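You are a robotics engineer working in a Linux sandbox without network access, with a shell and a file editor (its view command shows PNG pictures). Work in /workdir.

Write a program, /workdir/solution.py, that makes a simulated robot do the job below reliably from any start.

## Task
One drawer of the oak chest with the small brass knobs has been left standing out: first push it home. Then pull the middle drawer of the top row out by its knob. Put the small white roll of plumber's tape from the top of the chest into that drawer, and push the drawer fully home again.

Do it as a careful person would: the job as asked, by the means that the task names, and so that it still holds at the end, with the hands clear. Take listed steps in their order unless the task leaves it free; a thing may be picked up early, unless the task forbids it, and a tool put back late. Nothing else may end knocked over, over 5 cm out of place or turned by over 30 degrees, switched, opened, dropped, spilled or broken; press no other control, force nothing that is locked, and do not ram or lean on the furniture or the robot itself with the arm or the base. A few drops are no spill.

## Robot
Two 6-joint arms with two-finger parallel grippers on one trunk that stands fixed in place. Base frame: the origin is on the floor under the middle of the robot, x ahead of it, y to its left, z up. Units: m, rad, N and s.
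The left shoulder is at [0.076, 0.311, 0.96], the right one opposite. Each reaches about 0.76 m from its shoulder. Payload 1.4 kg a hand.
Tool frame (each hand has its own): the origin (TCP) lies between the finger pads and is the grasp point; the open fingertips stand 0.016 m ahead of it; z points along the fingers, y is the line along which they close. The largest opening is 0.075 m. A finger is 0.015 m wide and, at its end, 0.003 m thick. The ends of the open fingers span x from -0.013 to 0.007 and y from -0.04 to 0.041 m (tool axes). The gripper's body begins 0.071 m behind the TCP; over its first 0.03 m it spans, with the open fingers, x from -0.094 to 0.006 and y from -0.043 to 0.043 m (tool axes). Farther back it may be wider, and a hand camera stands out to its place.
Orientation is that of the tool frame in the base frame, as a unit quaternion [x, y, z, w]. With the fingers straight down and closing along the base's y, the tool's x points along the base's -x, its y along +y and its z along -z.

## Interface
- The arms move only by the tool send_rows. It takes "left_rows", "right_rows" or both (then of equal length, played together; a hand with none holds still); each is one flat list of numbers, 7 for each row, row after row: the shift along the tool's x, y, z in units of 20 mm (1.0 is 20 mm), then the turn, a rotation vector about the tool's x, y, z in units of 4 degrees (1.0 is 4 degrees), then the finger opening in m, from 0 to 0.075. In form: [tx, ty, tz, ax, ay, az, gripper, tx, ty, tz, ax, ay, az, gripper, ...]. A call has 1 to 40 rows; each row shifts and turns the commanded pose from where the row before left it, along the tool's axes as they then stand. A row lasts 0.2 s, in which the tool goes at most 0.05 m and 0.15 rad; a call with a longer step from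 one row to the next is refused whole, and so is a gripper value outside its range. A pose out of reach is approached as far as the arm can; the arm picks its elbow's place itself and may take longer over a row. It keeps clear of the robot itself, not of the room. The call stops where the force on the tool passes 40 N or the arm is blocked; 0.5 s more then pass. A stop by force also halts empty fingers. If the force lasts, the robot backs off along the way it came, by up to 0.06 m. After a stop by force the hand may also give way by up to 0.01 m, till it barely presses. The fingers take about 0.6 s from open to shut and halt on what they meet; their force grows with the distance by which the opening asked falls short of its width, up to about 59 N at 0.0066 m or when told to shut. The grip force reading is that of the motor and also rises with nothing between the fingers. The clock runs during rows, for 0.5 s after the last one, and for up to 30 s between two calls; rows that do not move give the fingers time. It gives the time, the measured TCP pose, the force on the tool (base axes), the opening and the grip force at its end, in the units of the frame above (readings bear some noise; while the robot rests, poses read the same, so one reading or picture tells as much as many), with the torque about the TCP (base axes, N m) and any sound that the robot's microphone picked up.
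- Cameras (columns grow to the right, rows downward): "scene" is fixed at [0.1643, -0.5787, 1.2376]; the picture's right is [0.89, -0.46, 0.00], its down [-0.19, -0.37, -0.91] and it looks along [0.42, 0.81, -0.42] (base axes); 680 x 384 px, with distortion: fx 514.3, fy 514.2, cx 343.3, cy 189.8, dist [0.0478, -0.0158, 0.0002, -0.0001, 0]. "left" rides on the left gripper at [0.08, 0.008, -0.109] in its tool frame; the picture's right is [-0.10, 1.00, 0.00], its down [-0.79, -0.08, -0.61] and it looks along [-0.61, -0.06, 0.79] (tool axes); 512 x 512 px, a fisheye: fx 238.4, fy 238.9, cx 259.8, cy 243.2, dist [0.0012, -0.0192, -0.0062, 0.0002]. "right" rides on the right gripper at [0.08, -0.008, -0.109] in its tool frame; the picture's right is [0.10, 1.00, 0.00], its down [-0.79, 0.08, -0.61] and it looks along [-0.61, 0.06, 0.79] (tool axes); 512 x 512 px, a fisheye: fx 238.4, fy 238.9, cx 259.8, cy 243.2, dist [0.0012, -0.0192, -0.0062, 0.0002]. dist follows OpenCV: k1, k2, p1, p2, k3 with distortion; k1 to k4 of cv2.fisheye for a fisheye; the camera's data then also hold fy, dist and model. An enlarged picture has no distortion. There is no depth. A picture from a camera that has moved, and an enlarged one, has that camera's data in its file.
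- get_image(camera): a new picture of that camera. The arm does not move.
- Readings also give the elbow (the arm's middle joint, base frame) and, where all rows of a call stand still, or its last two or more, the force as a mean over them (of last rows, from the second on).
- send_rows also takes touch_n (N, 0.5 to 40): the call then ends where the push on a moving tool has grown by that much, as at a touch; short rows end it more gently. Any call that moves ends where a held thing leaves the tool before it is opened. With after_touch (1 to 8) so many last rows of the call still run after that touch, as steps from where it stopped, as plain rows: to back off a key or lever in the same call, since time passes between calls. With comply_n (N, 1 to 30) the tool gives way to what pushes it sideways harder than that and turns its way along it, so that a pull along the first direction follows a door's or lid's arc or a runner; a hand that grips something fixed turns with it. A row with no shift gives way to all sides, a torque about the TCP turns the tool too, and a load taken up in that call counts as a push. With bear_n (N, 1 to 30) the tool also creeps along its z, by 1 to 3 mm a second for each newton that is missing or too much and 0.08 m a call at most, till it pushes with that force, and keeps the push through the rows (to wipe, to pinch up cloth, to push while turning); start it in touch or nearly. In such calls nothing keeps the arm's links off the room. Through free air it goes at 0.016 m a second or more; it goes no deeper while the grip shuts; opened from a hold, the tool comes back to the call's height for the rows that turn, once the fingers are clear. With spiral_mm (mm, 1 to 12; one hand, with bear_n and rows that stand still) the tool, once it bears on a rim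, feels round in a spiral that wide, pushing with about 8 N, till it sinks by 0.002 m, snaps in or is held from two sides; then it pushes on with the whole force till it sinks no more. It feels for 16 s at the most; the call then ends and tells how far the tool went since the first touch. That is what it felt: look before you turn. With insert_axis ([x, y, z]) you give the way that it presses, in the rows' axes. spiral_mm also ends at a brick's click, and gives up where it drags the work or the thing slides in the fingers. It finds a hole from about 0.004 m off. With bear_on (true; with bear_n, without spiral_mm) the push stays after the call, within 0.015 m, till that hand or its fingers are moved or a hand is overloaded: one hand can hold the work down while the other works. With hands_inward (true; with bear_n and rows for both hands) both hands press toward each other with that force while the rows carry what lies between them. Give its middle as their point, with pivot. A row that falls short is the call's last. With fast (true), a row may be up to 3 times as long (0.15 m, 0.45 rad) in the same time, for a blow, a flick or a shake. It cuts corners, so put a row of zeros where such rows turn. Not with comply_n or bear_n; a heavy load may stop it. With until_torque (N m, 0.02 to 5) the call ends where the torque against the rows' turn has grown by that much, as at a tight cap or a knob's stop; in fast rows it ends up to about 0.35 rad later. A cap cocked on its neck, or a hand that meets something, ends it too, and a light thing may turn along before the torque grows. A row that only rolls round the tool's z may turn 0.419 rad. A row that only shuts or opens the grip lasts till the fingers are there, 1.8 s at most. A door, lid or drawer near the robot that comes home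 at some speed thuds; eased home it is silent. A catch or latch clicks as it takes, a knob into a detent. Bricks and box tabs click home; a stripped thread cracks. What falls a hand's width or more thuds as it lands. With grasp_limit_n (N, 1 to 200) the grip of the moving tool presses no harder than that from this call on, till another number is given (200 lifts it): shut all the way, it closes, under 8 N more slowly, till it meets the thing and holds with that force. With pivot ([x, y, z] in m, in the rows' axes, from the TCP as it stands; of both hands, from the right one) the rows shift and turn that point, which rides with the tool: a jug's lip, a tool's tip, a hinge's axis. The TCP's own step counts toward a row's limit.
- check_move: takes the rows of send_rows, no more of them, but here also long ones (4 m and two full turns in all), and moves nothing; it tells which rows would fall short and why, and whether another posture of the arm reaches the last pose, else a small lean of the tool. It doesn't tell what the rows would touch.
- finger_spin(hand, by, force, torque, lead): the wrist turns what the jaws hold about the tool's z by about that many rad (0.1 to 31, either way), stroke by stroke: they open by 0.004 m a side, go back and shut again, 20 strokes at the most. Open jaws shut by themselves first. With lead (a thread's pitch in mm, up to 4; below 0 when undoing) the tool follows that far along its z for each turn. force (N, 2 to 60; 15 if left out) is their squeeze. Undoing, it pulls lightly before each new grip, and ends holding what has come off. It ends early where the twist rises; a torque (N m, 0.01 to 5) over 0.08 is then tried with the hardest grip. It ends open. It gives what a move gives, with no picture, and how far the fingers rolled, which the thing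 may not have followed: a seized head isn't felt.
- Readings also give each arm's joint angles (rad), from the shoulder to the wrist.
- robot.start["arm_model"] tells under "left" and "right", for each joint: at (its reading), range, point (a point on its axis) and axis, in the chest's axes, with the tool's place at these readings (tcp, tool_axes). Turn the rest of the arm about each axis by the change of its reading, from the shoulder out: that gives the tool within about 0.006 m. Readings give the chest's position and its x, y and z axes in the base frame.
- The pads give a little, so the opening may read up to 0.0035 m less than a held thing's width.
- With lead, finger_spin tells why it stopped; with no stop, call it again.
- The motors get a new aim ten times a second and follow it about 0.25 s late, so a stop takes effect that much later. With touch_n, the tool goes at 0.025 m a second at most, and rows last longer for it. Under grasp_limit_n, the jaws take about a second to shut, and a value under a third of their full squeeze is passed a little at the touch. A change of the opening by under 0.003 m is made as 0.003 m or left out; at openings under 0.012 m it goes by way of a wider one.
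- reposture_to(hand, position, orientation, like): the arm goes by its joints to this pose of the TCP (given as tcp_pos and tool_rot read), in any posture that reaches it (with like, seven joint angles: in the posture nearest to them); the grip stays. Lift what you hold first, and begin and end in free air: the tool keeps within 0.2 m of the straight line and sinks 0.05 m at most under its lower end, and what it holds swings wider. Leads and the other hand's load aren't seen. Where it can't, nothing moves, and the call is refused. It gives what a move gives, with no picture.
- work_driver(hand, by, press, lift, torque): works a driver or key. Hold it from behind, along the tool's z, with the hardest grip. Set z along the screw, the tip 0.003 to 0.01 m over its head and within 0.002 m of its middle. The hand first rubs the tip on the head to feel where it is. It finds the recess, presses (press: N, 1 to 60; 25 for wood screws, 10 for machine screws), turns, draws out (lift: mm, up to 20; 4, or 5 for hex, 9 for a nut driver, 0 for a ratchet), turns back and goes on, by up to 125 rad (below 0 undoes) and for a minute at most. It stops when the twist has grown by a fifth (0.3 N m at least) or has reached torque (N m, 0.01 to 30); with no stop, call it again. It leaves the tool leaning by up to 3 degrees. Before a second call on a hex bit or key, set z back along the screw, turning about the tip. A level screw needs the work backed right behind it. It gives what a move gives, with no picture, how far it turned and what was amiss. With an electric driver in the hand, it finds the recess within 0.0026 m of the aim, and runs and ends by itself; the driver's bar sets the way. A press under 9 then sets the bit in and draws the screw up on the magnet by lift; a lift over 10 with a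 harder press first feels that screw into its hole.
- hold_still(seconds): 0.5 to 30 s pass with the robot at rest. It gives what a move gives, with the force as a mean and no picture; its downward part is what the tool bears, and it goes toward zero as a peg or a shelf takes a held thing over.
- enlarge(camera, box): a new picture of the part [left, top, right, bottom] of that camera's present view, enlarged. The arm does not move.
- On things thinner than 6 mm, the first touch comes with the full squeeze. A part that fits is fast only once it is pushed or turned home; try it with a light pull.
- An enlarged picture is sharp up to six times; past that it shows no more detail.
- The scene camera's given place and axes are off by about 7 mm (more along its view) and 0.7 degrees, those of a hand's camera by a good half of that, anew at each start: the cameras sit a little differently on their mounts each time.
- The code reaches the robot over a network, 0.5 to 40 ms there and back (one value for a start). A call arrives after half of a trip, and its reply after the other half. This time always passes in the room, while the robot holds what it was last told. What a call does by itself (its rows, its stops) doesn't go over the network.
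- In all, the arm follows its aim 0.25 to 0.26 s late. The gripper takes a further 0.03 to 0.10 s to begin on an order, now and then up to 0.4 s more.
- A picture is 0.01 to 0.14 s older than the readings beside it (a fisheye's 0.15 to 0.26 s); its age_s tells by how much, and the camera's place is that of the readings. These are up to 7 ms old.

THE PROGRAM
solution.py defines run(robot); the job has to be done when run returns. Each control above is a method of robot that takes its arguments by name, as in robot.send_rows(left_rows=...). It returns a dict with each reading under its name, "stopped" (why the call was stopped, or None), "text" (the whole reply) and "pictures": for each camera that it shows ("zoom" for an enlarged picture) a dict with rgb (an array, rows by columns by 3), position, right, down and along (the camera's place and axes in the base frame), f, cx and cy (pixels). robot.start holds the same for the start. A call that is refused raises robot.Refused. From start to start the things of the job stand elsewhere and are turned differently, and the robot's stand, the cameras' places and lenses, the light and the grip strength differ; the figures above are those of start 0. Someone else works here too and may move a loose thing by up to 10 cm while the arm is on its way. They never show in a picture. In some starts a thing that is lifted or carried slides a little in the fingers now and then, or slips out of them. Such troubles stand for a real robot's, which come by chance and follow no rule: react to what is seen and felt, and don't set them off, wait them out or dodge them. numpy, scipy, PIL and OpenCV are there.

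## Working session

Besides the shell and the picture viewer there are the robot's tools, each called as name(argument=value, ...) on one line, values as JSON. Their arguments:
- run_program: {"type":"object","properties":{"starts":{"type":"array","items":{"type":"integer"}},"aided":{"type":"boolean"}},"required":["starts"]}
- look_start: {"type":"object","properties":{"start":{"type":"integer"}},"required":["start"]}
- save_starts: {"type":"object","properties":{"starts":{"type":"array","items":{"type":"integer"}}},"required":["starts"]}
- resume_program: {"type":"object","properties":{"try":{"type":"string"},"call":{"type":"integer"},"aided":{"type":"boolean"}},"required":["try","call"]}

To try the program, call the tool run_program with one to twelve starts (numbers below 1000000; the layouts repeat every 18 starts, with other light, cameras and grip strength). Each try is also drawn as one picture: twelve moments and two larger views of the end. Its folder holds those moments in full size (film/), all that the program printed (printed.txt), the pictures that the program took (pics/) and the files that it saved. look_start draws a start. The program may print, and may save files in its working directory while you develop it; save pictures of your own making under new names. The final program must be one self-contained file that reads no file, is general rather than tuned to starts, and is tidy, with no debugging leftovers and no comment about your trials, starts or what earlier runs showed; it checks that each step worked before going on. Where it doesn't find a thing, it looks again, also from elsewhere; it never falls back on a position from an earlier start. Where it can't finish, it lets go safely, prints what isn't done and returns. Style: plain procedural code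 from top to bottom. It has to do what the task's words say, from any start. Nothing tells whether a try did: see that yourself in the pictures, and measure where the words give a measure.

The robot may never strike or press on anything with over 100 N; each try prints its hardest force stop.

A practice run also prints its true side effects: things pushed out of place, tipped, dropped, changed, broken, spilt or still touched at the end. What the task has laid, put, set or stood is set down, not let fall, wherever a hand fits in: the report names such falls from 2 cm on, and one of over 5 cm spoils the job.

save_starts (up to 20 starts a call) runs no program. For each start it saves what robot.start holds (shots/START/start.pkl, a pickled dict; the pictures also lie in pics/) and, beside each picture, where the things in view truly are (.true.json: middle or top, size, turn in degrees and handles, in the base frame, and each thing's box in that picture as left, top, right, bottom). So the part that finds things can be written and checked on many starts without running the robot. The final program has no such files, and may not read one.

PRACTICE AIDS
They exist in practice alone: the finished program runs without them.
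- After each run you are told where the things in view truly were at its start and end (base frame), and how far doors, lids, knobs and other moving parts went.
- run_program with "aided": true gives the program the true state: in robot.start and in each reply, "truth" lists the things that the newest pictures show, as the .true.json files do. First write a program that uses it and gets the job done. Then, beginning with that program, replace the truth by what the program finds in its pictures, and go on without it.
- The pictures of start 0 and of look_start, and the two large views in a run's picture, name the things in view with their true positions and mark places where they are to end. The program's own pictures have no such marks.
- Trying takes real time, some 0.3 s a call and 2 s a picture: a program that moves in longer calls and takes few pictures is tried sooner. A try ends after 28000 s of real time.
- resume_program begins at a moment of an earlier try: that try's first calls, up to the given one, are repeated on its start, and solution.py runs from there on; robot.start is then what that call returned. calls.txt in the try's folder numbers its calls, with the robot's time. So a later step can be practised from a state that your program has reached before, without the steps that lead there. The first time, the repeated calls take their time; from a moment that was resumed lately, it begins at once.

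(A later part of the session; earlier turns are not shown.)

```bash
cd /workdir && cat src/g_drawers.py src/h_tape.py; cat dev/debug.py
```

```text
# ---------------------------------------------------------------- finding the chest

def survey(job):
    """Finds the chest in the hands' pictures, and turns the hands to look again if it does not show."""
    pictures = {hand: prepare(job["reading"]["pictures"][hand]) for hand in HANDS}
    for hand in HANDS:
        job[hand]["mount"] = find_mount(pictures[hand], read_tool(job, hand), width(job, hand))
    for degrees in (0, 25, -50, 25):
        for hand in HANDS:
            if degrees:
                send(job, hand, [[0, 0, 0, 0, 0, degrees / 40]] * 10)
                pictures[hand] = take_picture(job, hand)
            camera, _ = find_chest(pictures[hand])
            if camera is not None:
                job["looks"].append((hand, read_tool(job, hand), camera @ np.linalg.inv(job[hand]["mount"])))
                chest = camera_pose(pictures[hand]) @ np.linalg.inv(camera)
                job["chest"] = pose(turn(turn_vector(chest[:3, :3]) * Z), chest[:3, 3] * [1, 1, 0])
        if job["looks"]:
            return register(job)
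    raise RuntimeError("the chest is not to be seen")


def find_open_drawer(job):
    """The drawer whose label stands out from the others."""
    hand = min(HANDS, key=lambda name: abs(local(job["chest"], ARM_BASE[name])[1]))
    for hand in (hand, other(hand)):
        use(job, hand)
        for picture, camera in views(job, hand, np.array([-0.05, 0, LABEL_Z])):
            missing = np.flatnonzero(label_support(picture, camera, job["out"]) < 0.4)
            finds = [(*find_standing_out(picture, camera, job["out"], drawer), drawer) for drawer in missing]
            out, support, drawer = max(finds, key=lambda find: find[1] * (find[0] > 0.02), default=(0, 0, None))
            if support > 0.75 and out > 0.02:
                job["out"][drawer] = out
                return drawer
    raise RuntimeError("no drawer is seen standing out")


def measure_drawer(job, hand, drawer):
    """Looks how far a drawer stands out."""
    for picture, camera in views(job, hand, label_middles(job["out"])[drawer], drawer):
        out, support = find_standing_out(picture, camera, job["out"], drawer)
        if support > 0.6:
            _, outs = fit_labels(picture, camera, with_out(job, drawer, out)["out"], camera, np.repeat([0.002, 0.007], 3), drawer)
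            job["out"][drawer] = max(outs[drawer], 0.0)
            return job["out"][drawer]
    raise RuntimeError("the drawer's label is not to be seen")


# ---------------------------------------------------------------- working the drawers

def best_hand(job, merits):
    """The hand and the move with the highest merit; the hand that is at work goes first when it is as good."""
    hand = max(HANDS, key=lambda name: merits[name].max() * (1.1 if name == job["busy"] else 1))
    return hand, merits[hand].argmax(), merits[hand].max()


def plan_push(job, drawer):
    """A hand, and its first and last pose for a push with shut fingers on the face beside the knob."""
    heading, first, last, side, height = grid(np.arange(-45, 46, 15), np.arange(20, 71, 10), np.arange(40, 71, 10),
                                              (-0.06, 0.06), (0.785, 0.805))
    stages = []
    for part in (0, 0.25, 0.5, 0.75, 1):
        out = (1 - part) * job["out"][drawer]
        places = DRAWER_AT[drawer] + np.column_stack([0 * side - out, side, height])
        stages.append((with_out(job, drawer, out), poses(attitudes(heading, first + part * (last - first)), places, FINGER_FRONT)))
    liking = 1 - 0.002 * (np.abs(heading) + np.abs(last - first) + 0.5 * np.abs(last - 60)) - 3 * (height - 0.785)
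    hand, best, merit = best_hand(job, {name: ease(name, stages, 0.0) * liking for name in HANDS})
    if merit <= 0:
        raise RuntimeError("the drawer is out of reach")
    return hand, stages[0][1][best], stages[-1][1][best]


def push_home(job, drawer):
    for _ in range(4):
        hand, first, last = plan_push(job, drawer)
        use(job, hand)
        job[hand]["opening"] = 0.0
        travel(job, hand, standoff(job, hand, shifted(first, -0.008 * X), 0.0, 0.04))
        look(job, hand, drawer)
        settle(job, hand, shifted(first, -0.008 * X), within=0.005)
        path = [tool for tool in line(first, last) if (last - tool)[0, 3] > 0.015]
        move(job, hand, path, 0.05)
        move(job, hand, [last], 0.015)
        stalls = 0
        for _ in range(14):
            before = carry(tool_now(job, hand), FINGER_FRONT)[0]
            pushed = move(job, hand, [shifted(tool_now(job, hand), 0.006 * X)], 0.015)
            after = carry(tool_now(job, hand), FINGER_FRONT)[0]
            stalls = stalls + 1 if after - before < 0.002 and after > -0.006 else 0
            if stalls == 2 or not pushed:
                break
        job["out"][drawer] = max(-after, 0.0)
        settle(job, hand, standoff(job, hand, tool_now(job, hand), 0.0, 0.07), 0.1, within=0.01)
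        if measure_drawer(job, hand, drawer) < 0.0015:
            return
    raise RuntimeError("the drawer does not go home")


def plan_pull(job):
    """A hand, its pose on the middle drawer's knob, and how far out it can bring the drawer."""
    heading, tilt, lean = grid(np.arange(-180, 180, 10), np.arange(-20, 81, 5), np.arange(-45, 46, 15))
    axes = attitudes(heading, tilt, lean=lean)
    liking = 1 - 0.0004 * (0.2 * np.abs(heading) + np.abs(tilt - 60) + 0.5 * np.abs(lean)) - 0.15 * np.abs(axes[:, 0, 1])
    across = np.abs(axes[:, 0, 1]) < 0.35
    axes, liking = axes[across], liking[across]
    outs = np.linspace(job["out"][MIDDLE], WIDE_OPEN, 24)
    merits, farthest = {}, {}
    for hand in HANDS:
        least, merits[hand], farthest[hand] = np.ones(len(axes)), np.zeros(len(axes)), np.zeros(len(axes))
        for out in outs:
            going = least > 0.2
            stage = with_out(job, MIDDLE, out), poses(axes[going], KNOB - (out + 0.002) * X)
            least[going] = np.minimum(least[going], ease(hand, [stage], KNOB_OPENING))
            better = (least > 0.2) & (out * (0.93 + 0.07 * least) * liking > merits[hand])
            merits[hand][better], farthest[hand][better] = (out * (0.93 + 0.07 * least) * liking)[better], out
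    hand, best, _ = best_hand(job, {name: merit ** 5 for name, merit in merits.items()})
    return hand, pose(axes[best], KNOB - (outs[0] + 0.002) * X), farthest[hand][best]


def pull_out(job):
    for _ in range(4):
        hand, grip, farthest = plan_pull(job)
        way = farthest - job["out"][MIDDLE]
        if way < 0.01 or job["out"][MIDDLE] > 0.155:
            break
        use(job, hand)
        job[hand]["opening"] = KNOB_OPENING
        travel(job, hand, standoff(job, hand, grip, KNOB_OPENING, 0.06))
        look(job, hand, MIDDLE)
        settle(job, hand, standoff(job, hand, grip, KNOB_OPENING, 0.03), within=0.004)
        settle(job, hand, grip)
        look(job, hand, MIDDLE)
        settle(job, hand, grip)
        set_fingers(job, hand, 0.0)
        if abs(width(job, hand) - KNOB_WIDTH) < 0.005:
            start, asked, drawn = tool_now(job, hand)[0, 3], 0.0, 0.0
            for _ in range(2):
                pulled = move(job, hand, [shifted(tool_now(job, hand), (drawn - way) * X)], 0.05)
                asked, drawn = asked + way - drawn, start - tool_now(job, hand)[0, 3]
                if not pulled:
                    break
            else:
                move(job, hand, [shifted(tool_now(job, hand), np.clip(asked - drawn, 0, 0.03) * X)], 0.05)
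            job["out"][MIDDLE] += drawn
        set_fingers(job, hand, KNOB_OPENING)
        settle(job, hand, standoff(job, hand, tool_now(job, hand), KNOB_OPENING, 0.06), within=0.01)
        measure_drawer(job, hand, MIDDLE)
    if job["out"][MIDDLE] < 0.12:
        raise RuntimeError("the drawer does not come out far enough")


# ---------------------------------------------------------------- moving the tape

def find_tape(job, target):
    """The place of the tape's foot, on the chest's top or on the open drawer's floor."""
    patches = [([TOP_FRONT, -TOP_HALF_WIDTH, TOP_Z], [TOP_BACK, TOP_HALF_WIDTH]),
               ([0.04 - job["out"][MIDDLE], -0.075, FLOOR_Z], [0.05, 0.075])]
    for hand in (job["busy"], other(job["busy"])):
        use(job, hand)
        job[hand]["opening"] = OPEN
        for picture, camera in views(job, hand, target, MIDDLE):
            finds = [search_tape(picture, camera, low, high) for low, high in patches]
            finds = [(place, fit_tape(picture, camera, place)[1]) for place, score in finds if score > 0.6]
            place, score = max(finds, key=lambda find: find[1], default=(None, 0))
            if score > 0.4:
                return place
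    raise RuntimeError("the tape is not to be seen")


def sight_tape(job, hand, place):
    """The tape's exact place from a close look, or None if it is not about there."""
    picture, camera = look(job, hand, MIDDLE)
    column, row = project(picture, camera, place)
    half = picture["f"] * 3 * TAPE_RADIUS / np.linalg.norm(place - camera[:3, 3])
    height, breadth = picture["rgb"].shape[:2]
    box = np.clip([column - half, row - half, column + half, row + half], 0, [breadth - 1, height - 1] * 2)
    close = prepare(job["robot"].enlarge(camera=hand, box=[int(edge) for edge in box])["pictures"]["zoom"])
    camera = camera @ np.linalg.inv(camera_pose(picture)) @ camera_pose(close)
    place, score = search_tape(close, camera, place - [0.03, 0.03, 0], place + 0.03)
    return fit_tape(close, camera, place)[0] if score > 0.5 else None


def grasps(job, places, tilts):
    """Tool poses round the tape's outside at these places, with their tilts and each hand's ease at them."""
    heading, tilt, index = grid(np.arange(-90, 91, 10), tilts, np.arange(len(places)))
    tools = poses(attitudes(heading, tilt), places[index] + 0.001 * Z, FINGER_CORNER)
    above = poses(tools[:, :3, :3], tools[:, :3, 3] + HOVER * Z)
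    return tools, tilt, {hand: ease(hand, [(job, tools), (job, above)], OPEN) for hand in HANDS}


def plan_release(job, hand, load):
    """The pose at which a hand with this load sets it on the drawer's floor, and its merit."""
    heading, tilt, lean = grid(np.arange(-130, 131, 10), np.arange(0, 51, 5), (-10, 0, 10))
    axes = attitudes(heading, tilt, lean=lean)
    slant = np.arccos(np.clip((axes @ load[:3, 2])[:, 2], -1, 1))
    index, depth, side = grid(np.flatnonzero(slant < 0.45), np.arange(0.09, 0.131, 0.008), np.linspace(-0.04, 0.04, 5))
    axes, slant = axes[index], slant[index]
    height = FLOOR_Z + TAPE_RADIUS * np.sin(slant) + TAPE_HEIGHT / 2 * np.cos(slant)
    places = np.column_stack([depth - job["out"][MIDDLE], side, height])
    loaded = dict(job, **{hand: dict(job[hand], load=load)})
    stages = [(loaded, poses(axes, places + rise * Z, load[:3, 3])) for rise in (0, 0.025, 0.05, 0.08, 0.12, 0.16)]
    merit = ease(hand, stages, TAPE_OPENING, touching=False) * (1 - slant)
    return stages[0][1][merit.argmax()], merit.max()


def held(tool, place):
    return np.linalg.inv(tool) @ pose(np.eye(3), place + TAPE_HEIGHT / 2 * Z)


def plan_grasp(job, place):
    """A hand that can both take the tape and set it into the drawer, with its pose; None if neither can."""
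    tools, tilt, merits = grasps(job, place[None], np.arange(10, 51, 2))
    for hand in HANDS:
        merits[hand] *= 1 - 0.02 * np.abs(tilt - 28) - 0.05 * np.abs(tools[:, 0, 1])
        if merits[hand].max() > 0:
            merits[hand] *= np.sqrt(max(plan_release(job, hand, held(tools[merits[hand].argmax()], place))[1], 0))
    hand, best, merit = best_hand(job, merits)
    return (hand, tools[best]) if merit > 0.1 else (None, None)


def plan_drag(job, place):
    """A hand, its pose with the fingertips in the tape's hole, and the shift that brings the tape within grasp."""
    goals = np.column_stack(grid(np.arange(0.05, 0.2, 0.015), np.arange(-0.15, 0.151, 0.025), TOP_Z))
    tools, tilt, merits = grasps(job, goals, (34, 40, 46, 50))
    shifts = (tools[:, :3] @ [*FINGER_CORNER, 1] - place) * [1, 1, 0]
    liking = 1 - 0.02 * (tilt - 34) - 2 * np.linalg.norm(shifts, axis=1)
    shift = shifts[best_hand(job, {hand: merit * np.maximum(liking, 0.01) for hand, merit in merits.items()})[1]]
    heading, tilt, roll = grid(np.arange(-70, 71, 10), np.arange(30, 67, 2), np.arange(-105, 106, 15))
    axes = attitudes(heading, tilt, roll)
    stages = [(job, poses(axes, place + 0.003 * Z + step, FINGERTIP)) for step in (0 * Z, HOVER * Z, shift)]
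    hand, best, merit = best_hand(job, {name: ease(name, stages, 0.0) * (1 - 0.01 * tilt) for name in HANDS})
    if merit <= 0:
        raise RuntimeError("the tape is out of reach")
    return hand, stages[0][1][best], shift


def come_over(job, hand, tool, place):
    """Brings a hand to just above its pose at the tape. Gives the tape's exact place, or None if it has gone."""
    use(job, hand)
    job[hand]["opening"] = OPEN
    back = -unit(tool[:3, 2] * [1, 1, 0])
    travel(job, hand, shifted(tool, 0.06 * Z + 0.07 * back))
    seen = sight_tape(job, hand, place)
    if seen is not None:
        settle(job, hand, shifted(tool, seen - place + 0.03 * Z + 0.01 * back), within=0.003)
        seen = sight_tape(job, hand, seen)
    return seen


def drag_nearer(job, place):
    hand, tool, shift = plan_drag(job, place)
    seen = come_over(job, hand, shifted(tool, 0.03 * Z), place)
    if seen is not None:
        tool = shifted(tool, seen - place)
        set_fingers(job, hand, 0.0)
        settle(job, hand, shifted(tool, 0.02 * Z))
        settle(job, hand, tool, 0.03)
        move(job, hand, [shifted(tool, shift)], 0.04)
        settle(job, hand, shifted(tool_now(job, hand), 0.06 * Z), within=0.01)


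def holding(job, hand):
    return abs(width(job, hand) - 2 * TAPE_RADIUS) < 0.012


def take_tape(job, hand, tool, place):
    seen = come_over(job, hand, tool, place)
    if seen is None:
        return False
    tool = shifted(tool, seen - place)
    settle(job, hand, shifted(tool, 0.02 * Z), 0.03)
    settle(job, hand, tool, 0.03)
    set_fingers(job, hand, 0.0, TAPE_GRIP)
    if holding(job, hand):
        job[hand]["load"] = held(tool_now(job, hand), seen)
        settle(job, hand, shifted(tool, HOVER * Z), within=0.005)
    if not holding(job, hand):
        let_go(job, hand, OPEN, 0.05)
    return job[hand]["load"] is not None


def let_go(job, hand, opening, rise):
    set_fingers(job, hand, opening)
    job[hand]["load"] = None
    tool = tool_now(job, hand)
    for step in line(tool, shifted(tool, rise * Z), 0.04):
        move(job, hand, [step], 0.06)


def set_into_drawer(job, hand):
    """Carries the tape low over the top and the open drawer, and lowers it till it rests on the drawer's floor."""
    release, merit = plan_release(job, hand, job[hand]["load"])
    if merit <= 0:
        raise RuntimeError("the hand does not fit into the drawer")
    rise = TOP_Z + HOVER - FLOOR_Z
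    above = shifted(release, rise * Z)
    travel(job, hand, above, 0.08)
    look(job, hand, MIDDLE)
    for tool in [above, *line(above, shifted(release, 0.008 * Z), 0.04)]:
        if holding(job, hand):
            settle(job, hand, tool, within=0.003)
    if holding(job, hand):
        move(job, hand, [shifted(release, -0.008 * Z)], 0.02)
    let_go(job, hand, TAPE_OPENING, above[2, 3] - tool_now(job, hand)[2, 3])


def put_tape_away(job):
    target = np.array([0.12, 0, TOP_Z])
    for _ in range(10):
        place = find_tape(job, target)
        if place[2] < TOP_Z - 0.05:
            return
        hand, tool = plan_grasp(job, place)
        if hand is None:
            drag_nearer(job, place)
        elif take_tape(job, hand, tool, place):
            set_into_drawer(job, hand)
            target = np.array([-0.05, 0, FLOOR_Z])
    raise RuntimeError("the tape does not get into the drawer")


# ---------------------------------------------------------------- the job

def run(robot):
    job = {"robot": robot, "reading": robot.start, "out": np.zeros(len(DRAWERS)), "looks": [], "chest": np.eye(4), "busy": None}
    for hand in HANDS:
        job[hand] = {"error": np.eye(4), "load": None, "opening": OPEN}
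    survey(job)
    push_home(job, find_open_drawer(job))
    pull_out(job)
    put_tape_away(job)
    push_home(job, MIDDLE)
    park(job, job["busy"])


# ---- development logging only
import pickle as _pk
np.set_printoptions(precision=1, suppress=True, linewidth=220)
_L = {'truth': {}, 'n': 0, 'looks': [], 'f': None}
def _log(*a):
    if _L['f'] is None: _L['f'] = open('debug.txt', 'w')
    print(*a, file=_L['f'], flush=True)
def _true_chest():
    o = _L['truth'].get('couplings drawer')
    if o is None: return None
    ax = -np.array(o['axis']); R = turn(np.arctan2(ax[1], ax[0]) * Z)
    return pose(R, np.array(o['handles'][0]) - R @ (KNOB - o['now'] * X))
def _truth(r):
    o = ''
    for t in r.get('truth') or []: _L['truth'][t['name']] = t
    for t in r.get('truth') or []:
        if t['name'] == 'thread tape' and _true_chest() is not None: o += f" TAPE {1000*local(_true_chest(), t['centre'])} tilt {t.get('tilt')}"
        if t['name'] in ('elbows drawer', 'couplings drawer'): o += f" {t['name'][:3]} {t['now']}"
    return o
def _d(T):
    if isinstance(T, np.ndarray) and T.shape == (4, 4):
        return '<%s h%.0f t%.0f r%.0f>' % (1000 * T[:3, 3], np.degrees(np.arctan2(-T[0, 1], T[1, 1])), np.degrees(np.arccos(-T[2, 2])), np.degrees(np.arcsin(T[2, 1])))
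    if isinstance(T, np.ndarray) and T.shape == (3,): return str(1000 * T)
    if isinstance(T, tuple): return ' '.join(_d(x) for x in T)
    if isinstance(T, dict): return ''
    if isinstance(T, float): return '%.4f' % T
    return str(T)[:60]
class _Robot:
    def __init__(s, r): s.r = r; s.start = r.start; s.Refused = r.Refused; _log('start', _truth(r.start))
    def __getattr__(s, name):
        def f(**k):
            r = getattr(s.r, name)(**k); _L['n'] += 1
            if name != 'send_rows': _log(f"  #{_L['n']} {name}", _truth(r))
            return r
        return f
def _wrap(name):
    g = globals(); f = g[name]
    def w(*a, **k):
        if name in _BIG: _log('==', name, _d(a))
        r = f(*a, **k)
        if r is not None: _log('  ->', name, _d(r))
        return r
    g[name] = w
_BIG = 'push_home pull_out put_tape_away drag_nearer take_tape set_into_drawer let_go travel'.split()
for _n in _BIG + 'find_open_drawer measure_drawer plan_push plan_pull find_tape sight_tape plan_release plan_grasp plan_drag search_tape fit_tape'.split():
    if _n in globals(): _wrap(_n)
_send = send
def send(job, hand, rows, **o):
    ok = _send(job, hand, rows, **o); r = job['reading']
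    extra = [l for l in r['text'].split('\n') if not l.startswith(('left_', 'right_', 'time_s', 'chest ', 'truth'))]
    _log(f"  #{_L['n']} {r['time_s']} {hand[0]} {len(rows)} rows {_d(tool_now(job, hand))} w{1000*width(job, hand):.1f} F{np.array(r[hand+'_contact_force'])}", r['stopped'] or '', str(extra)[:300] if extra else '')
    return ok
_pc = place_camera
def place_camera(job, hand, picture, loose=None):
    pre = tool_now(job, hand); n = len(job['looks']); c = _pc(job, hand, picture, loose)
    _log('     look', hand, 'labels', (label_support(picture, c, job['out']) > 0.6).sum(), 'used' if len(job['looks']) > n else 'UNUSED', pose_miss(tool_now(job, hand), pre, np.repeat([1e-3, 0.01745], 3)))
    _L['looks'].append((_L['n'], hand, c, job['out'].copy(), job[hand]['mount'], job[hand]['load'], {k: v for k, v in job['reading'].items() if k != 'pictures'}))
    _pk.dump(_L['looks'], open('looks.pkl', 'wb'))
    return c
_run = run
def run(robot):
    _run(_Robot(robot))
```

```bash
cd /workdir && ls runs; cut -c1-190 runs/009_start13/debug.txt | sed "s/\['.*//" 
```

```text
003_start14
004_start2
005_start32
006_start27
007_start14
007_start5
007_start9
008_start14
008_start5
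008_start9
009_start13
009_start5
010_start0
010_start13
start  elb 0.12 cou 0.0 TAPE [148. -78. 866.] tilt 0
  #1 get_image  elb 0.12 cou 0.0 TAPE [148. -78. 866.] tilt 0
     look right labels 12 used [ 0.1  0.  -0.   0.   0.  -0. ]
  -> find_open_drawer 0
== push_home  0
  -> plan_push right <[-137.1  157.   784.8] h-0 t70 r0> <[-17.1 157.  784.8] h-0 t70 r0>
== travel  right <[-185.1  157.   784.8] h-0 t70 r0>
  #2 5.0 r 12 rows <[-185.2  152.9  785.2] h0 t70 r-0> w0.0 F[-1.8 -4.5  2.3]  ["right joints allow a turn about the tool's z of: [1.571, -2.618]"]
  #3 get_image  elb 0.12 cou 0.0 TAPE [148. -78. 866.] tilt 0
     look right labels 10 used [ 9.2 -6.3 -5.  -2.3  0.3 -0.1]
  #4 7.2 r 4 rows <[-146.6  159.   786.8] h-1 t71 r0> w0.0 F[-2.8 -3.1  2.7]  ["right joints allow a turn about the tool's z of: [1.571, -2.618]"]
  #5 10.3 r 11 rows <[-46.7 159.4 783. ] h1 t69 r-1> w0.0 F[-8.9 -5.5  2.7]  ["right joints allow a turn about the tool's z of: [1.571, -2.443]"]
  #6 13.2 r 10 rows <[-18.5 159.1 782.8] h0 t70 r-0> w0.0 F[-9.2 -6.9  2.8]  ["right joints allow a turn about the tool's z of: [1.745, -2.443]"]
  #7 14.6 r 2 rows <[-15.8 158.8 783. ] h0 t69 r-2> w0.0 F[-13.   -7.7   5. ]  ["right joints allow a turn about the tool's z of: [1.745, -2.443]", 'heard: thud']
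  #8 15.9 r 2 rows <[-15.7 159.5 781.3] h0 t68 r-3> w0.0 F[-17.9 -13.9   6.4]  ["right joints allow a turn about the tool's z of: [1.745, -2.269]"]
  #9 17.2 r 2 rows <[-14.9 160.7 780.4] h1 t68 r-4> w0.0 F[-17.7  -7.8   6.8]  ["right joints allow a turn about the tool's z of: [1.745, -1.047]"]
  #10 18.9 r 4 rows <[-60.3 152.7 772. ] h-0 t69 r-0> w0.0 F[ 3.6  4.  -2.7]  ["right joints allow a turn about the tool's z of: [1.571, -2.443]"]
  #11 20.4 r 2 rows <[-83.1 160.7 779.2] h0 t68 r-3> w0.0 F[ 6.4  7.9 -3.5]  ["right joints allow a turn about the tool's z of: [1.571, -2.443]"]
  #12 get_image  elb -0.0 cou 0.0 TAPE [148. -78. 866.] tilt 0
     look right labels 6 used [ 0.6 -0.1 -1.8 -0.1  0.1  0.7]
  -> measure_drawer 0.0000
== pull_out 
  -> plan_pull right <[-26.   0. 768.] h-0 t60 r0> 0.1900
== travel  right <[-86.   0. 768.] h-0 t60 r0>
  #13 23.2 r 6 rows <[-93.6   2.3 773.1] h-1 t60 r0> w50.4 F[ 3.   1.7 -2.4]  ["right joints allow a turn about the tool's z of: [1.571, -2.443]"]
  #14 24.4 r 1 rows <[-88.1  -1.5 774. ] h-0 t60 r0> w50.4 F[-2.2 -0.9  0.4]  ["right joints allow a turn about the tool's z of: [1.745, -2.443]"]
  #15 25.5 r 1 rows <[-85.2   0.6 771.2] h-0 t60 r1> w50.4 F[-3.6 -1.   2.4]  ["right joints allow a turn about the tool's z of: [1.745, -2.443]"]
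  #16 get_image  elb -0.0 cou 0.0 TAPE [148. -78. 866.] tilt 0
     look right labels 11 used [-0.6  2.3  1.6  0.1  0.2  0.6]
  #17 27.7 r 4 rows <[-52.7   1.9 769.7] h0 t61 r0> w50.4 F[-5.7 -4.   2.3]  ["right joints allow a turn about the tool's z of: [1.745, -2.443]"]
  #18 28.9 r 1 rows <[-52.4   1.3 770. ] h-0 t61 r0> w50.4 F[ 0.  -0.6  2. ]  ["right joints allow a turn about the tool's z of: [1.745, -2.443]"]
  #19 30.0 r 1 rows <[-56.8  -0.5 765.5] h0 t60 r-0> w50.4 F[1.3 1.  1.1]  ["right joints allow a turn about the tool's z of: [1.745, -2.443]"]
  #20 31.7 r 4 rows <[-27.7  -1.8 768. ] h-0 t60 r-0> w50.4 F[-2.6 -1.9  0.8]  ["right joints allow a turn about the tool's z of: [1.745, -2.269]"]
  #21 32.9 r 1 rows <[-26.8  -0.4 767. ] h0 t60 r-0> w50.4 F[-3.1 -2.3  1.9]  ["right joints allow a turn about the tool's z of: [1.745, -2.269]"]
  #22 get_image  elb -0.0 cou 0.0 TAPE [148. -78. 866.] tilt 0
     look right labels 7 used [-0.7  1.6  1.2  0.1  0.2  0.4]
  #23 34.4 r 1 rows <[-26.2   1.1 768.9] h0 t60 r0> w50.4 F[-1.8 -1.7  1.6]  ["right joints allow a turn about the tool's z of: [1.745, -2.269]"]
  #24 36.1 r 3 rows <[-26.2  -0.1 768.7] h0 t60 r-0> w23.2 F[-3.6 -1.9  2.3]  ["right joints allow a turn about the tool's z of: [1.745, -2.269]"]
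  #25 40.8 r 19 rows <[-203.9    2.6  768.9] h-1 t61 r1> w23.2 F[ 7.2  0.2 -0.9]  ["right joints allow a turn about the tool's z of: [1.396, -2.094]"]
  #26 42.2 r 2 rows <[-216.7    2.6  769.1] h-1 t61 r1> w23.2 F[ 8.   0.8 -1.1]  ["right joints allow a turn about the tool's z of: [1.396, -1.92]"]
  #27 43.5 r 2 rows <[-214.9    0.2  768.7] h-1 t61 r0> w23.2 F[-2.4 -3.2  1.8]  ["right joints allow a turn about the tool's z of: [1.396, -2.094]"]
  #28 45.6 r 3 rows <[-215.3    0.6  769. ] h-1 t61 r0> w50.1 F[ 0.1 -0.1 -1.5]  ["right joints allow a turn about the tool's z of: [1.396, -2.269]"]
  #29 47.8 r 6 rows <[-242.7    3.3  815.3] h0 t59 r-1> w50.1 F[ 2.7  2.7 -3.2]  ["right joints allow a turn about the tool's z of: [1.396, -2.443]"]
  #30 get_image  elb -0.0 cou 0.1878 TAPE [148.2 -78.  866. ] tilt 0
     look right labels 12 used [ 0.7 -0.8 -0.1 -0.1 -0.2  0.1]
  -> measure_drawer 0.1882
  -> plan_pull right <[-214.2    0.   768. ] h-0 t60 r0> 0.1900
== put_tape_away 
  #31 get_image  elb -0.0 cou 0.1878 TAPE [148.2 -78.  866. ] tilt 0
     look right labels 12 used [ 0.  -0.1 -0.  -0.  -0.   0. ]
  -> search_tape [  61. -169.  860.] 0.3252969
  -> search_tape [-46.2  48.  736. ] 0.12618096
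== travel  right <[-25.2   7.1 991.9] h-0 t45 r0>
  #32 52.8 r 12 rows <[-27.9   2.8 999.9] h-1 t46 r1> w75.0 F[-3.8 -2.7 -0.2]  ["right joints allow a turn about the tool's z of: [1.571, -2.443]"]
  #33 53.9 r 1 rows <[-24.4   5.6 989.1] h-0 t45 r0> w75.0 F[-1.2  0.5 -0.8]  ["right joints allow a turn about the tool's z of: [1.571, -2.443]"]
  #34 get_image  elb -0.0 cou 0.1878 TAPE [148.2 -78.  866. ] tilt 0
     look right labels 3 used [-2.7  1.4  1.6  0.1  0.2  0.1]
  -> search_tape [145. -76. 860.] 0.9992197
  -> search_tape [-67.2 -24.  736. ] 0.18507814
  -> fit_tape [147.8 -77.7 858.6] 0.9315
  -> find_tape [145. -76. 860.]
  -> plan_grasp None None
== drag_nearer  [145. -76. 860.]
  -> plan_drag right <[133.8 -80.1 873.7] h110 t48 r-48> [-80. -49.   0.]
== travel  right <[  68.  -104.   963.7] h110 t48 r-48>
  #35 58.6 r 16 rows <[  59.6 -116.4  954.5] h110 t46 r-46> w75.0 F[-0.8  0.8 -0.2]  ["right joints allow a turn about the tool's z of: [3.665, -0.349]"]
  #36 59.9 r 2 rows <[  66.6 -108.4  963.6] h110 t48 r-48> w75.0 F[-6.1 -2.7  0.3]  ["right joints allow a turn about the tool's z of: [3.665, -0.349]"]
  #37 get_image  elb -0.0 cou 0.1878 TAPE [148.2 -78.  866. ] tilt 0
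     look right labels 0 UNUSED [0. 0. 0. 0. 0. 0.]
  #38 enlarge  elb -0.0 cou 0.1878 TAPE [148.2 -78.  866. ] tilt 0
  -> search_tape [154. -79. 860.] 0.99998116
  -> fit_tape [154.1 -78.9 860.2] 0.7567
  -> sight_tape [154.1 -78.9 860.2]
  #39 62.6 r 8 rows <[138.  -85.5 938.3] h110 t49 r-49> w75.0 F[-2.7 -1.1  0.2]  ["right joints allow a turn about the tool's z of: [0.175, -0.349]"]
  #40 63.8 r 1 rows <[129.1 -88.1 907.5] h110 t45 r-45> w75.0 F[ 9.8  1.2 -0.1]  ["right joints allow a turn about the tool's z of: [0.175, -0.349]"]
  #41 65.3 r 3 rows <[135.  -86.4 940.2] h110 t49 r-49> w75.0 F[-2.2 -0.6 -1.3]  ["right joints allow a turn about the tool's z of: [0.175, -0.349]"]
  #42 66.4 r 1 rows <[134.9 -85.9 941.7] h110 t49 r-49> w75.0 F[7.1 1.5 0.7]  ["right joints allow a turn about the tool's z of: [0.175, -0.349]"]
  #43 get_image  elb -0.0 cou 0.1878 TAPE [148.2 -78.  866. ] tilt 0
     look right labels 0 UNUSED [0. 0. 0. 0. 0. 0.]
  #44 enlarge  elb -0.0 cou 0.1878 TAPE [148.2 -78.  866. ] tilt 0
  -> search_tape [154.1 -78.9 860.2] 0.9996939
  -> fit_tape [155.1 -78.6 861.6] 0.7367
  -> sight_tape [155.1 -78.6 861.6]
  #45 68.5 r 3 rows <[134.7 -85.9 940.1] h110 t49 r-49> w0.0 F[-2.  -2.  -0.3]  ["right joints allow a turn about the tool's z of: [0.175, -0.349]"]
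  #46 70.5 r 5 rows <[142.  -82.8 906.6] h110 t49 r-49> w0.0 F[-7.7 -1.8 -1. ]  ["right joints allow a turn about the tool's z of: [0.175, -0.349]"]
  #47 71.8 r 2 rows <[144.9 -82.  899.8] h110 t49 r-49> w0.0 F[-6.8 -2.5  1.1]  ["right joints allow a turn about the tool's z of: [0.175, -0.349]"]
  #48 72.9 r 1 rows <[144.6 -82.2 892.8] h110 t48 r-48> w0.0 F[-7.9 -2.4  0.1]  ["right joints allow a turn about the tool's z of: [0.175, -0.349]"]
  #49 74.1 r 1 rows <[144.2 -82.2 892.6] h110 t48 r-48> w0.0 F[-4.2 -0.9 -0.4]  ["right joints allow a turn about the tool's z of: [0.175, -0.349]"]
  #50 75.6 r 3 rows <[146.2 -82.2 877.1] h110 t48 r-48> w0.0 F[5.8 1.9 1.6]  ["right joints allow a turn about the tool's z of: [0.175, -0.349]"]
  #51 76.7 r 1 rows <[146.7 -81.8 877.1] h110 t49 r-49> w0.0 F[8.2 3.3 0.7]  ["right joints allow a turn about the tool's z of: [0.175, -0.349]"]
  #52 77.9 r 1 rows <[144.4 -82.3 876.8] h110 t48 r-48> w0.0 F[-3.6 -1.3 -0.9]  ["right joints allow a turn about the tool's z of: [0.175, -0.349]"]
  #53 81.2 r 12 rows <[  64.5 -126.5  878.7] h110 t48 r-48> w0.0 F[5.1 1.9 0.5]  ["right joints allow a turn about the tool's z of: [3.665, -0.349]"]
  #54 83.3 r 6 rows <[  57.2 -129.5  919.5] h110 t45 r-45> w0.0 F[-0.5 -0.1 -3.1]  ["right joints allow a turn about the tool's z of: [3.665, -0.349]"]
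  #55 84.8 r 3 rows <[  64.3 -127.3  936.9] h110 t47 r-47> w0.0 F[ 2.5  1.3 -1.6]  ["right joints allow a turn about the tool's z of: [3.665, -0.349]"]
  #56 get_image  elb -0.0 cou 0.1878 TAPE [  70.2 -116.   866. ] tilt 0
     look right labels 0 UNUSED [0. 0. 0. 0. 0. 0.]
  -> search_tape [  79. -121.  860.] 0.9997998
  -> search_tape [-61.2 -33.  736. ] 0.2652693
  -> fit_tape [  78.  -119.3  860. ] 0.9018
  -> find_tape [  79. -121.  860.]
  -> plan_release <[-60.8 -23.  762.4] h80 t31 r-10> 0.6719
  -> plan_grasp right <[  72.5 -122.2  877.1] h10 t46 r0>
== take_tape  right <[  72.5 -122.2  877.1] h10 t46 r0> [  79. -121.  860.]
== travel  right <[   3.5 -134.3  937.1] h10 t46 r0>
  #57 90.1 r 15 rows <[  14.  -148.2  946.6] h10 t46 r-1> w75.0 F[ 2.   1.4 -0.3]  ["right joints allow a turn about the tool's z of: [2.094, -2.094]"]
  #58 91.5 r 2 rows <[   2.9 -137.6  935.5] h9 t46 r-0> w75.0 F[ 5.8  0.6 -0.1]  ["right joints allow a turn about the tool's z of: [2.094, -2.094]"]
  #59 get_image  elb -0.0 cou 0.1878 TAPE [  70.2 -116.   866. ] tilt 0
     look right labels 3 used [-2.  -0.3  1.6  0.4  0.2 -0.1]
  #60 enlarge  elb -0.0 cou 0.1878 TAPE [  70.2 -116.   866. ] tilt 0
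  -> search_tape [  70. -115.  860.] 0.99990964
  -> fit_tape [  70.7 -116.   859.3] 0.8743
  -> sight_tape [  70.7 -116.   859.3]
  #61 94.3 r 7 rows <[  56.6 -120.1  920.8] h10 t48 r0> w75.0 F[-7.5 -1.7 -1.6]  ["right joints allow a turn about the tool's z of: [2.094, -2.094]"]
  #62 95.6 r 2 rows <[  54.1 -117.   905.5] h10 t46 r-0> w75.0 F[-6.8 -1.6 -1.4]  ["right joints allow a turn about the tool's z of: [2.094, -2.094]"]
  #63 get_image  elb -0.0 cou 0.1878 TAPE [  70.2 -116.   866. ] tilt 0
     look right labels 0 UNUSED [0. 0. 0. 0. 0. 0.]
  #64 enlarge  elb -0.0 cou 0.1878 TAPE [  70.2 -116.   866. ] tilt 0
  -> search_tape [  64.7 -116.   859.3] 0.9998755
  -> fit_tape [  72.6 -115.4  857. ] 0.9081
  -> sight_tape [  72.6 -115.4  857. ]
  #65 97.4 r 3 rows <[  64.7 -116.   893.5] h10 t46 r0> w75.0 F[-8.4 -1.9 -0.9]  ["right joints allow a turn about the tool's z of: [2.094, -2.094]"]
  #66 99.1 r 4 rows <[  67.2 -115.7  877.1] h10 t46 r-0> w75.0 F[-2.4 -0.2  1.6]  ["right joints allow a turn about the tool's z of: [2.094, -2.094]"]
  #67 100.2 r 1 rows <[  66.5 -116.3  874. ] h10 t46 r0> w75.0 F[1.6 0.6 2.2]  ["right joints allow a turn about the tool's z of: [2.094, -2.094]"]
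  #68 102.8 r 3 rows <[  66.5 -116.5  873.8] h10 t46 r-0> w50.4 F[-2.8 -0.5  0.9]  ["right joints allow a turn about the tool's z of: [2.094, -2.094]"]
  #69 104.5 r 4 rows <[  64.  -117.7  892.6] h10 t45 r-0> w50.4 F[-2.9 -0.3 -2. ]  ["right joints allow a turn about the tool's z of: [2.094, -2.094]"]
  #70 105.8 r 2 rows <[  66.1 -116.1  906.4] h10 t45 r0> w50.4 F[-0.9  0.  -3. ]  ["right joints allow a turn about the tool's z of: [2.094, -2.094]"]
  -> take_tape True
== set_into_drawer  right
  -> plan_release <[-66.2 -24.  758.7] h90 t35 r0> 0.6707
== travel  right <[-66.2 -24.  917.7] h90 t35 r0> 0.0800
  #71 110.5 r 13 rows <[-74.9 -34.7 933. ] h89 t36 r-1> w50.4 F[-0.8 -0.7  0. ]  ["right joints allow a turn about the tool's z of: [0.698, -0.873]"]
  #72 112.0 r 3 rows <[-67.2 -22.8 917.7] h90 t36 r0> w50.4 F[-7.4 -3.3 -2.6]  ["right joints allow a turn about the tool's z of: [0.349, -0.873]"]
  #73 get_image  elb -0.0 cou 0.1878 TAPE [-69.8 -20.  909. ] tilt 10
     look right labels 0 UNUSED [0. 0. 0. 0. 0. 0.]
  #74 114.0 r 4 rows <[-67.8 -23.5 874.7] h90 t35 r1> w50.4 F[1.1 0.8 0.1]  ["right joints allow a turn about the tool's z of: [0.698, -0.873]"]
  #75 115.1 r 1 rows <[-66.5 -23.7 875.3] h90 t35 r1> w50.4 F[ 2.8  1.1 -1.2]  ["right joints allow a turn about the tool's z of: [0.698, -0.873]"]
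  #76 116.3 r 1 rows <[-65.8 -24.1 879. ] h90 t35 r-0> w50.4 F[-0.1 -0.2 -0.7]  ["right joints allow a turn about the tool's z of: [0.873, -0.873]"]
  #77 118.0 r 4 rows <[-64.3 -24.4 851.5] h90 t35 r-1> w50.4 F[-0.3 -0.2  0.3]  ["right joints allow a turn about the tool's z of: [3.316, -0.873]"]
  #78 119.1 r 1 rows <[-64.2 -24.5 845.7] h90 t35 r-1> w50.4 F[1.3 0.5 2. ]  ["right joints allow a turn about the tool's z of: [3.316, -0.873]"]
  #79 120.3 r 1 rows <[-66.9 -24.2 841.6] h90 t35 r0> w50.4 F[-4.1 -1.6  0.8]  ["right joints allow a turn about the tool's z of: [3.316, -0.873]"]
  #80 122.0 r 4 rows <[-65.7 -22.6 806.7] h90 t35 r0> w50.4 F[-2.2 -0.4  1.1]  ["right joints allow a turn about the tool's z of: [3.316, -0.873]"]
  #81 123.7 r 4 rows <[-65.9 -22.7 767.9] h90 t35 r-0> w50.4 F[0.3 0.1 2.3]  ["right joints allow a turn about the tool's z of: [3.316, -0.873]"]
  #82 125.6 r 5 rows <[-66.4 -22.9 754.9] h90 t36 r-0> w50.4 F[-3.7 -0.5  2.7]  ["right joints allow a turn about the tool's z of: [3.316, -0.873]"]
== let_go  right 0.0600 0.1629
  #83 127.8 r 3 rows <[-66.3 -22.8 755.5] h90 t36 r-0> w60.5 F[-0.7  0.2  1. ]  ["right joints allow a turn about the tool's z of: [3.316, -0.873]"]
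  #84 129.3 r 3 rows <[-74.2 -27.  764.1] h90 t34 r2> w60.5 F[ 0.  -0.1 -2. ]  ["right joints allow a turn about the tool's z of: [3.316, -0.873]"]
  #85 131.3 r 5 rows <[-64.2 -22.8 822.6] h90 t36 r-1> w60.5 F[ 3.9  1.5 -1.2]  ["right joints allow a turn about the tool's z of: [3.316, -0.873]"]
  #86 132.8 r 3 rows <[-66.3 -23.7 850.8] h90 t36 r-0> w60.5 F[-0.9 -0.3 -3.5]  ["right joints allow a turn about the tool's z of: [3.316, -0.873]"]
  #87 134.3 r 3 rows <[-66.6 -23.2 886.8] h90 t36 r-0> w60.5 F[-0.4  0.1 -1.8]  ["right joints allow a turn about the tool's z of: [0.698, -0.873]"]
  #88 135.9 r 3 rows <[-62.7 -22.1 933.6] h90 t36 r-2> w60.5 F[-6.8 -2.  -2.1]  ["right joints allow a turn about the tool's z of: [0.175, -0.873]"]
  #89 get_image  elb -0.0 cou 0.1878 TAPE [-73.8 -19.  742. ] tilt 0
     look right labels 1 used [-0.4  0.5  0.3  0.  -0.   0. ]
  -> search_tape [ 22. 182. 860.] 0.23089392
  -> search_tape [-70.2 -18.  736. ] 0.99773794
  -> fit_tape [-69.9 -16.  733.3] 0.7706
  -> find_tape [-70.2 -18.  736. ]
== push_home  1
  -> plan_push right <[-205.3  -60.   784.8] h-0 t70 r0> <[-17.1 -60.  784.8] h-0 t70 r0>
== travel  right <[-251.9  -60.   795.2] h-0 t70 r0>
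  #90 140.6 r 15 rows <[-247.3  -66.5  798.1] h0 t67 r-2> w0.0 F[-0.8 -2.4  4.3]  ["right joints allow a turn about the tool's z of: [1.396, -1.571]"]
  #91 141.7 r 1 rows <[-249.3  -56.8  796.6] h-0 t71 r0> w0.0 F[0.7 0.2 2.7]  ["right joints allow a turn about the tool's z of: [1.047, -1.047]"]
  #92 get_image  elb -0.0 cou 0.1878 TAPE [-73.8 -19.  742. ] tilt 0
     look right labels 11 used [ 1.1  0.4  0.4 -0.1 -0.1  0.1]
  #93 143.9 r 4 rows <[-215.4  -60.3  786.6] h-0 t70 r1> w0.0 F[-2.8 -0.2  2.4]  ["right joints allow a turn about the tool's z of: [0.873, -1.222]"]
  #94 148.7 r 19 rows <[-45.8 -60.7 775.7] h0 t69 r-1> w0.0 F[-9.4 -2.6  5.3]  ["right joints allow a turn about the tool's z of: [1.92, -2.269]"]
  #95 151.8 r 11 rows <[-21.7 -61.1 776.4] h0 t68 r-1> w0.0 F[-8.5 -1.2  3.7]  ["right joints allow a turn about the tool's z of: [1.92, -2.094]"]
  #96 153.1 r 2 rows <[-16.9 -60.9 776.1] h0 t68 r-1> w0.0 F[-13.3  -2.5   4.5]  ["right joints allow a turn about the tool's z of: [1.92, -2.094]", 'heard: thud']
  #97 154.5 r 2 rows <[-16.7 -60.7 774.2] h0 t67 r-2> w0.0 F[-17.7  -3.5   7.4]  ["right joints allow a turn about the tool's z of: [1.92, -2.094]"]
  #98 155.8 r 2 rows <[-16.4 -60.  771.2] h1 t66 r-2> w0.0 F[-21.7  -4.7   9. ]  ["right joints allow a turn about the tool's z of: [1.92, -2.094]"]
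  #99 157.5 r 4 rows <[-60.2 -62.2 775. ] h-0 t69 r-1> w0.0 F[ 3.7  2.9 -3.2]  ["right joints allow a turn about the tool's z of: [1.92, -2.269]"]
  #100 158.9 r 2 rows <[-83.8 -59.  774.5] h1 t67 r-1> w0.0 F[ 3.8  1.5 -5.3]  ["right joints allow a turn about the tool's z of: [1.745, -2.269]"]
  #101 get_image  elb -0.0 cou -0.0 TAPE [115. -19. 742.] tilt 0
     look right labels 9 used [ 0.3 -0.7 -0.   0.   0.   0.1]
  -> measure_drawer 0.0000
== travel  right <[-325.5 -425.4 1024. ] h-30 t14 r-0>
  #102 163.7 r 17 rows <[-325.2 -417.6 1028.1] h-31 t14 r1> w0.0 F[-2.   2.3 -3.1]  ["right joints allow a turn about the tool's z of: [2.269, -1.92]"]
  #103 164.9 r 1 rows <[-325.2 -423.6 1024.9] h-30 t14 r0> w0.0 F[-2.2  2.3 -2.8]  ["right joints allow a turn about the tool's z of: [2.269, -1.92]"]
```

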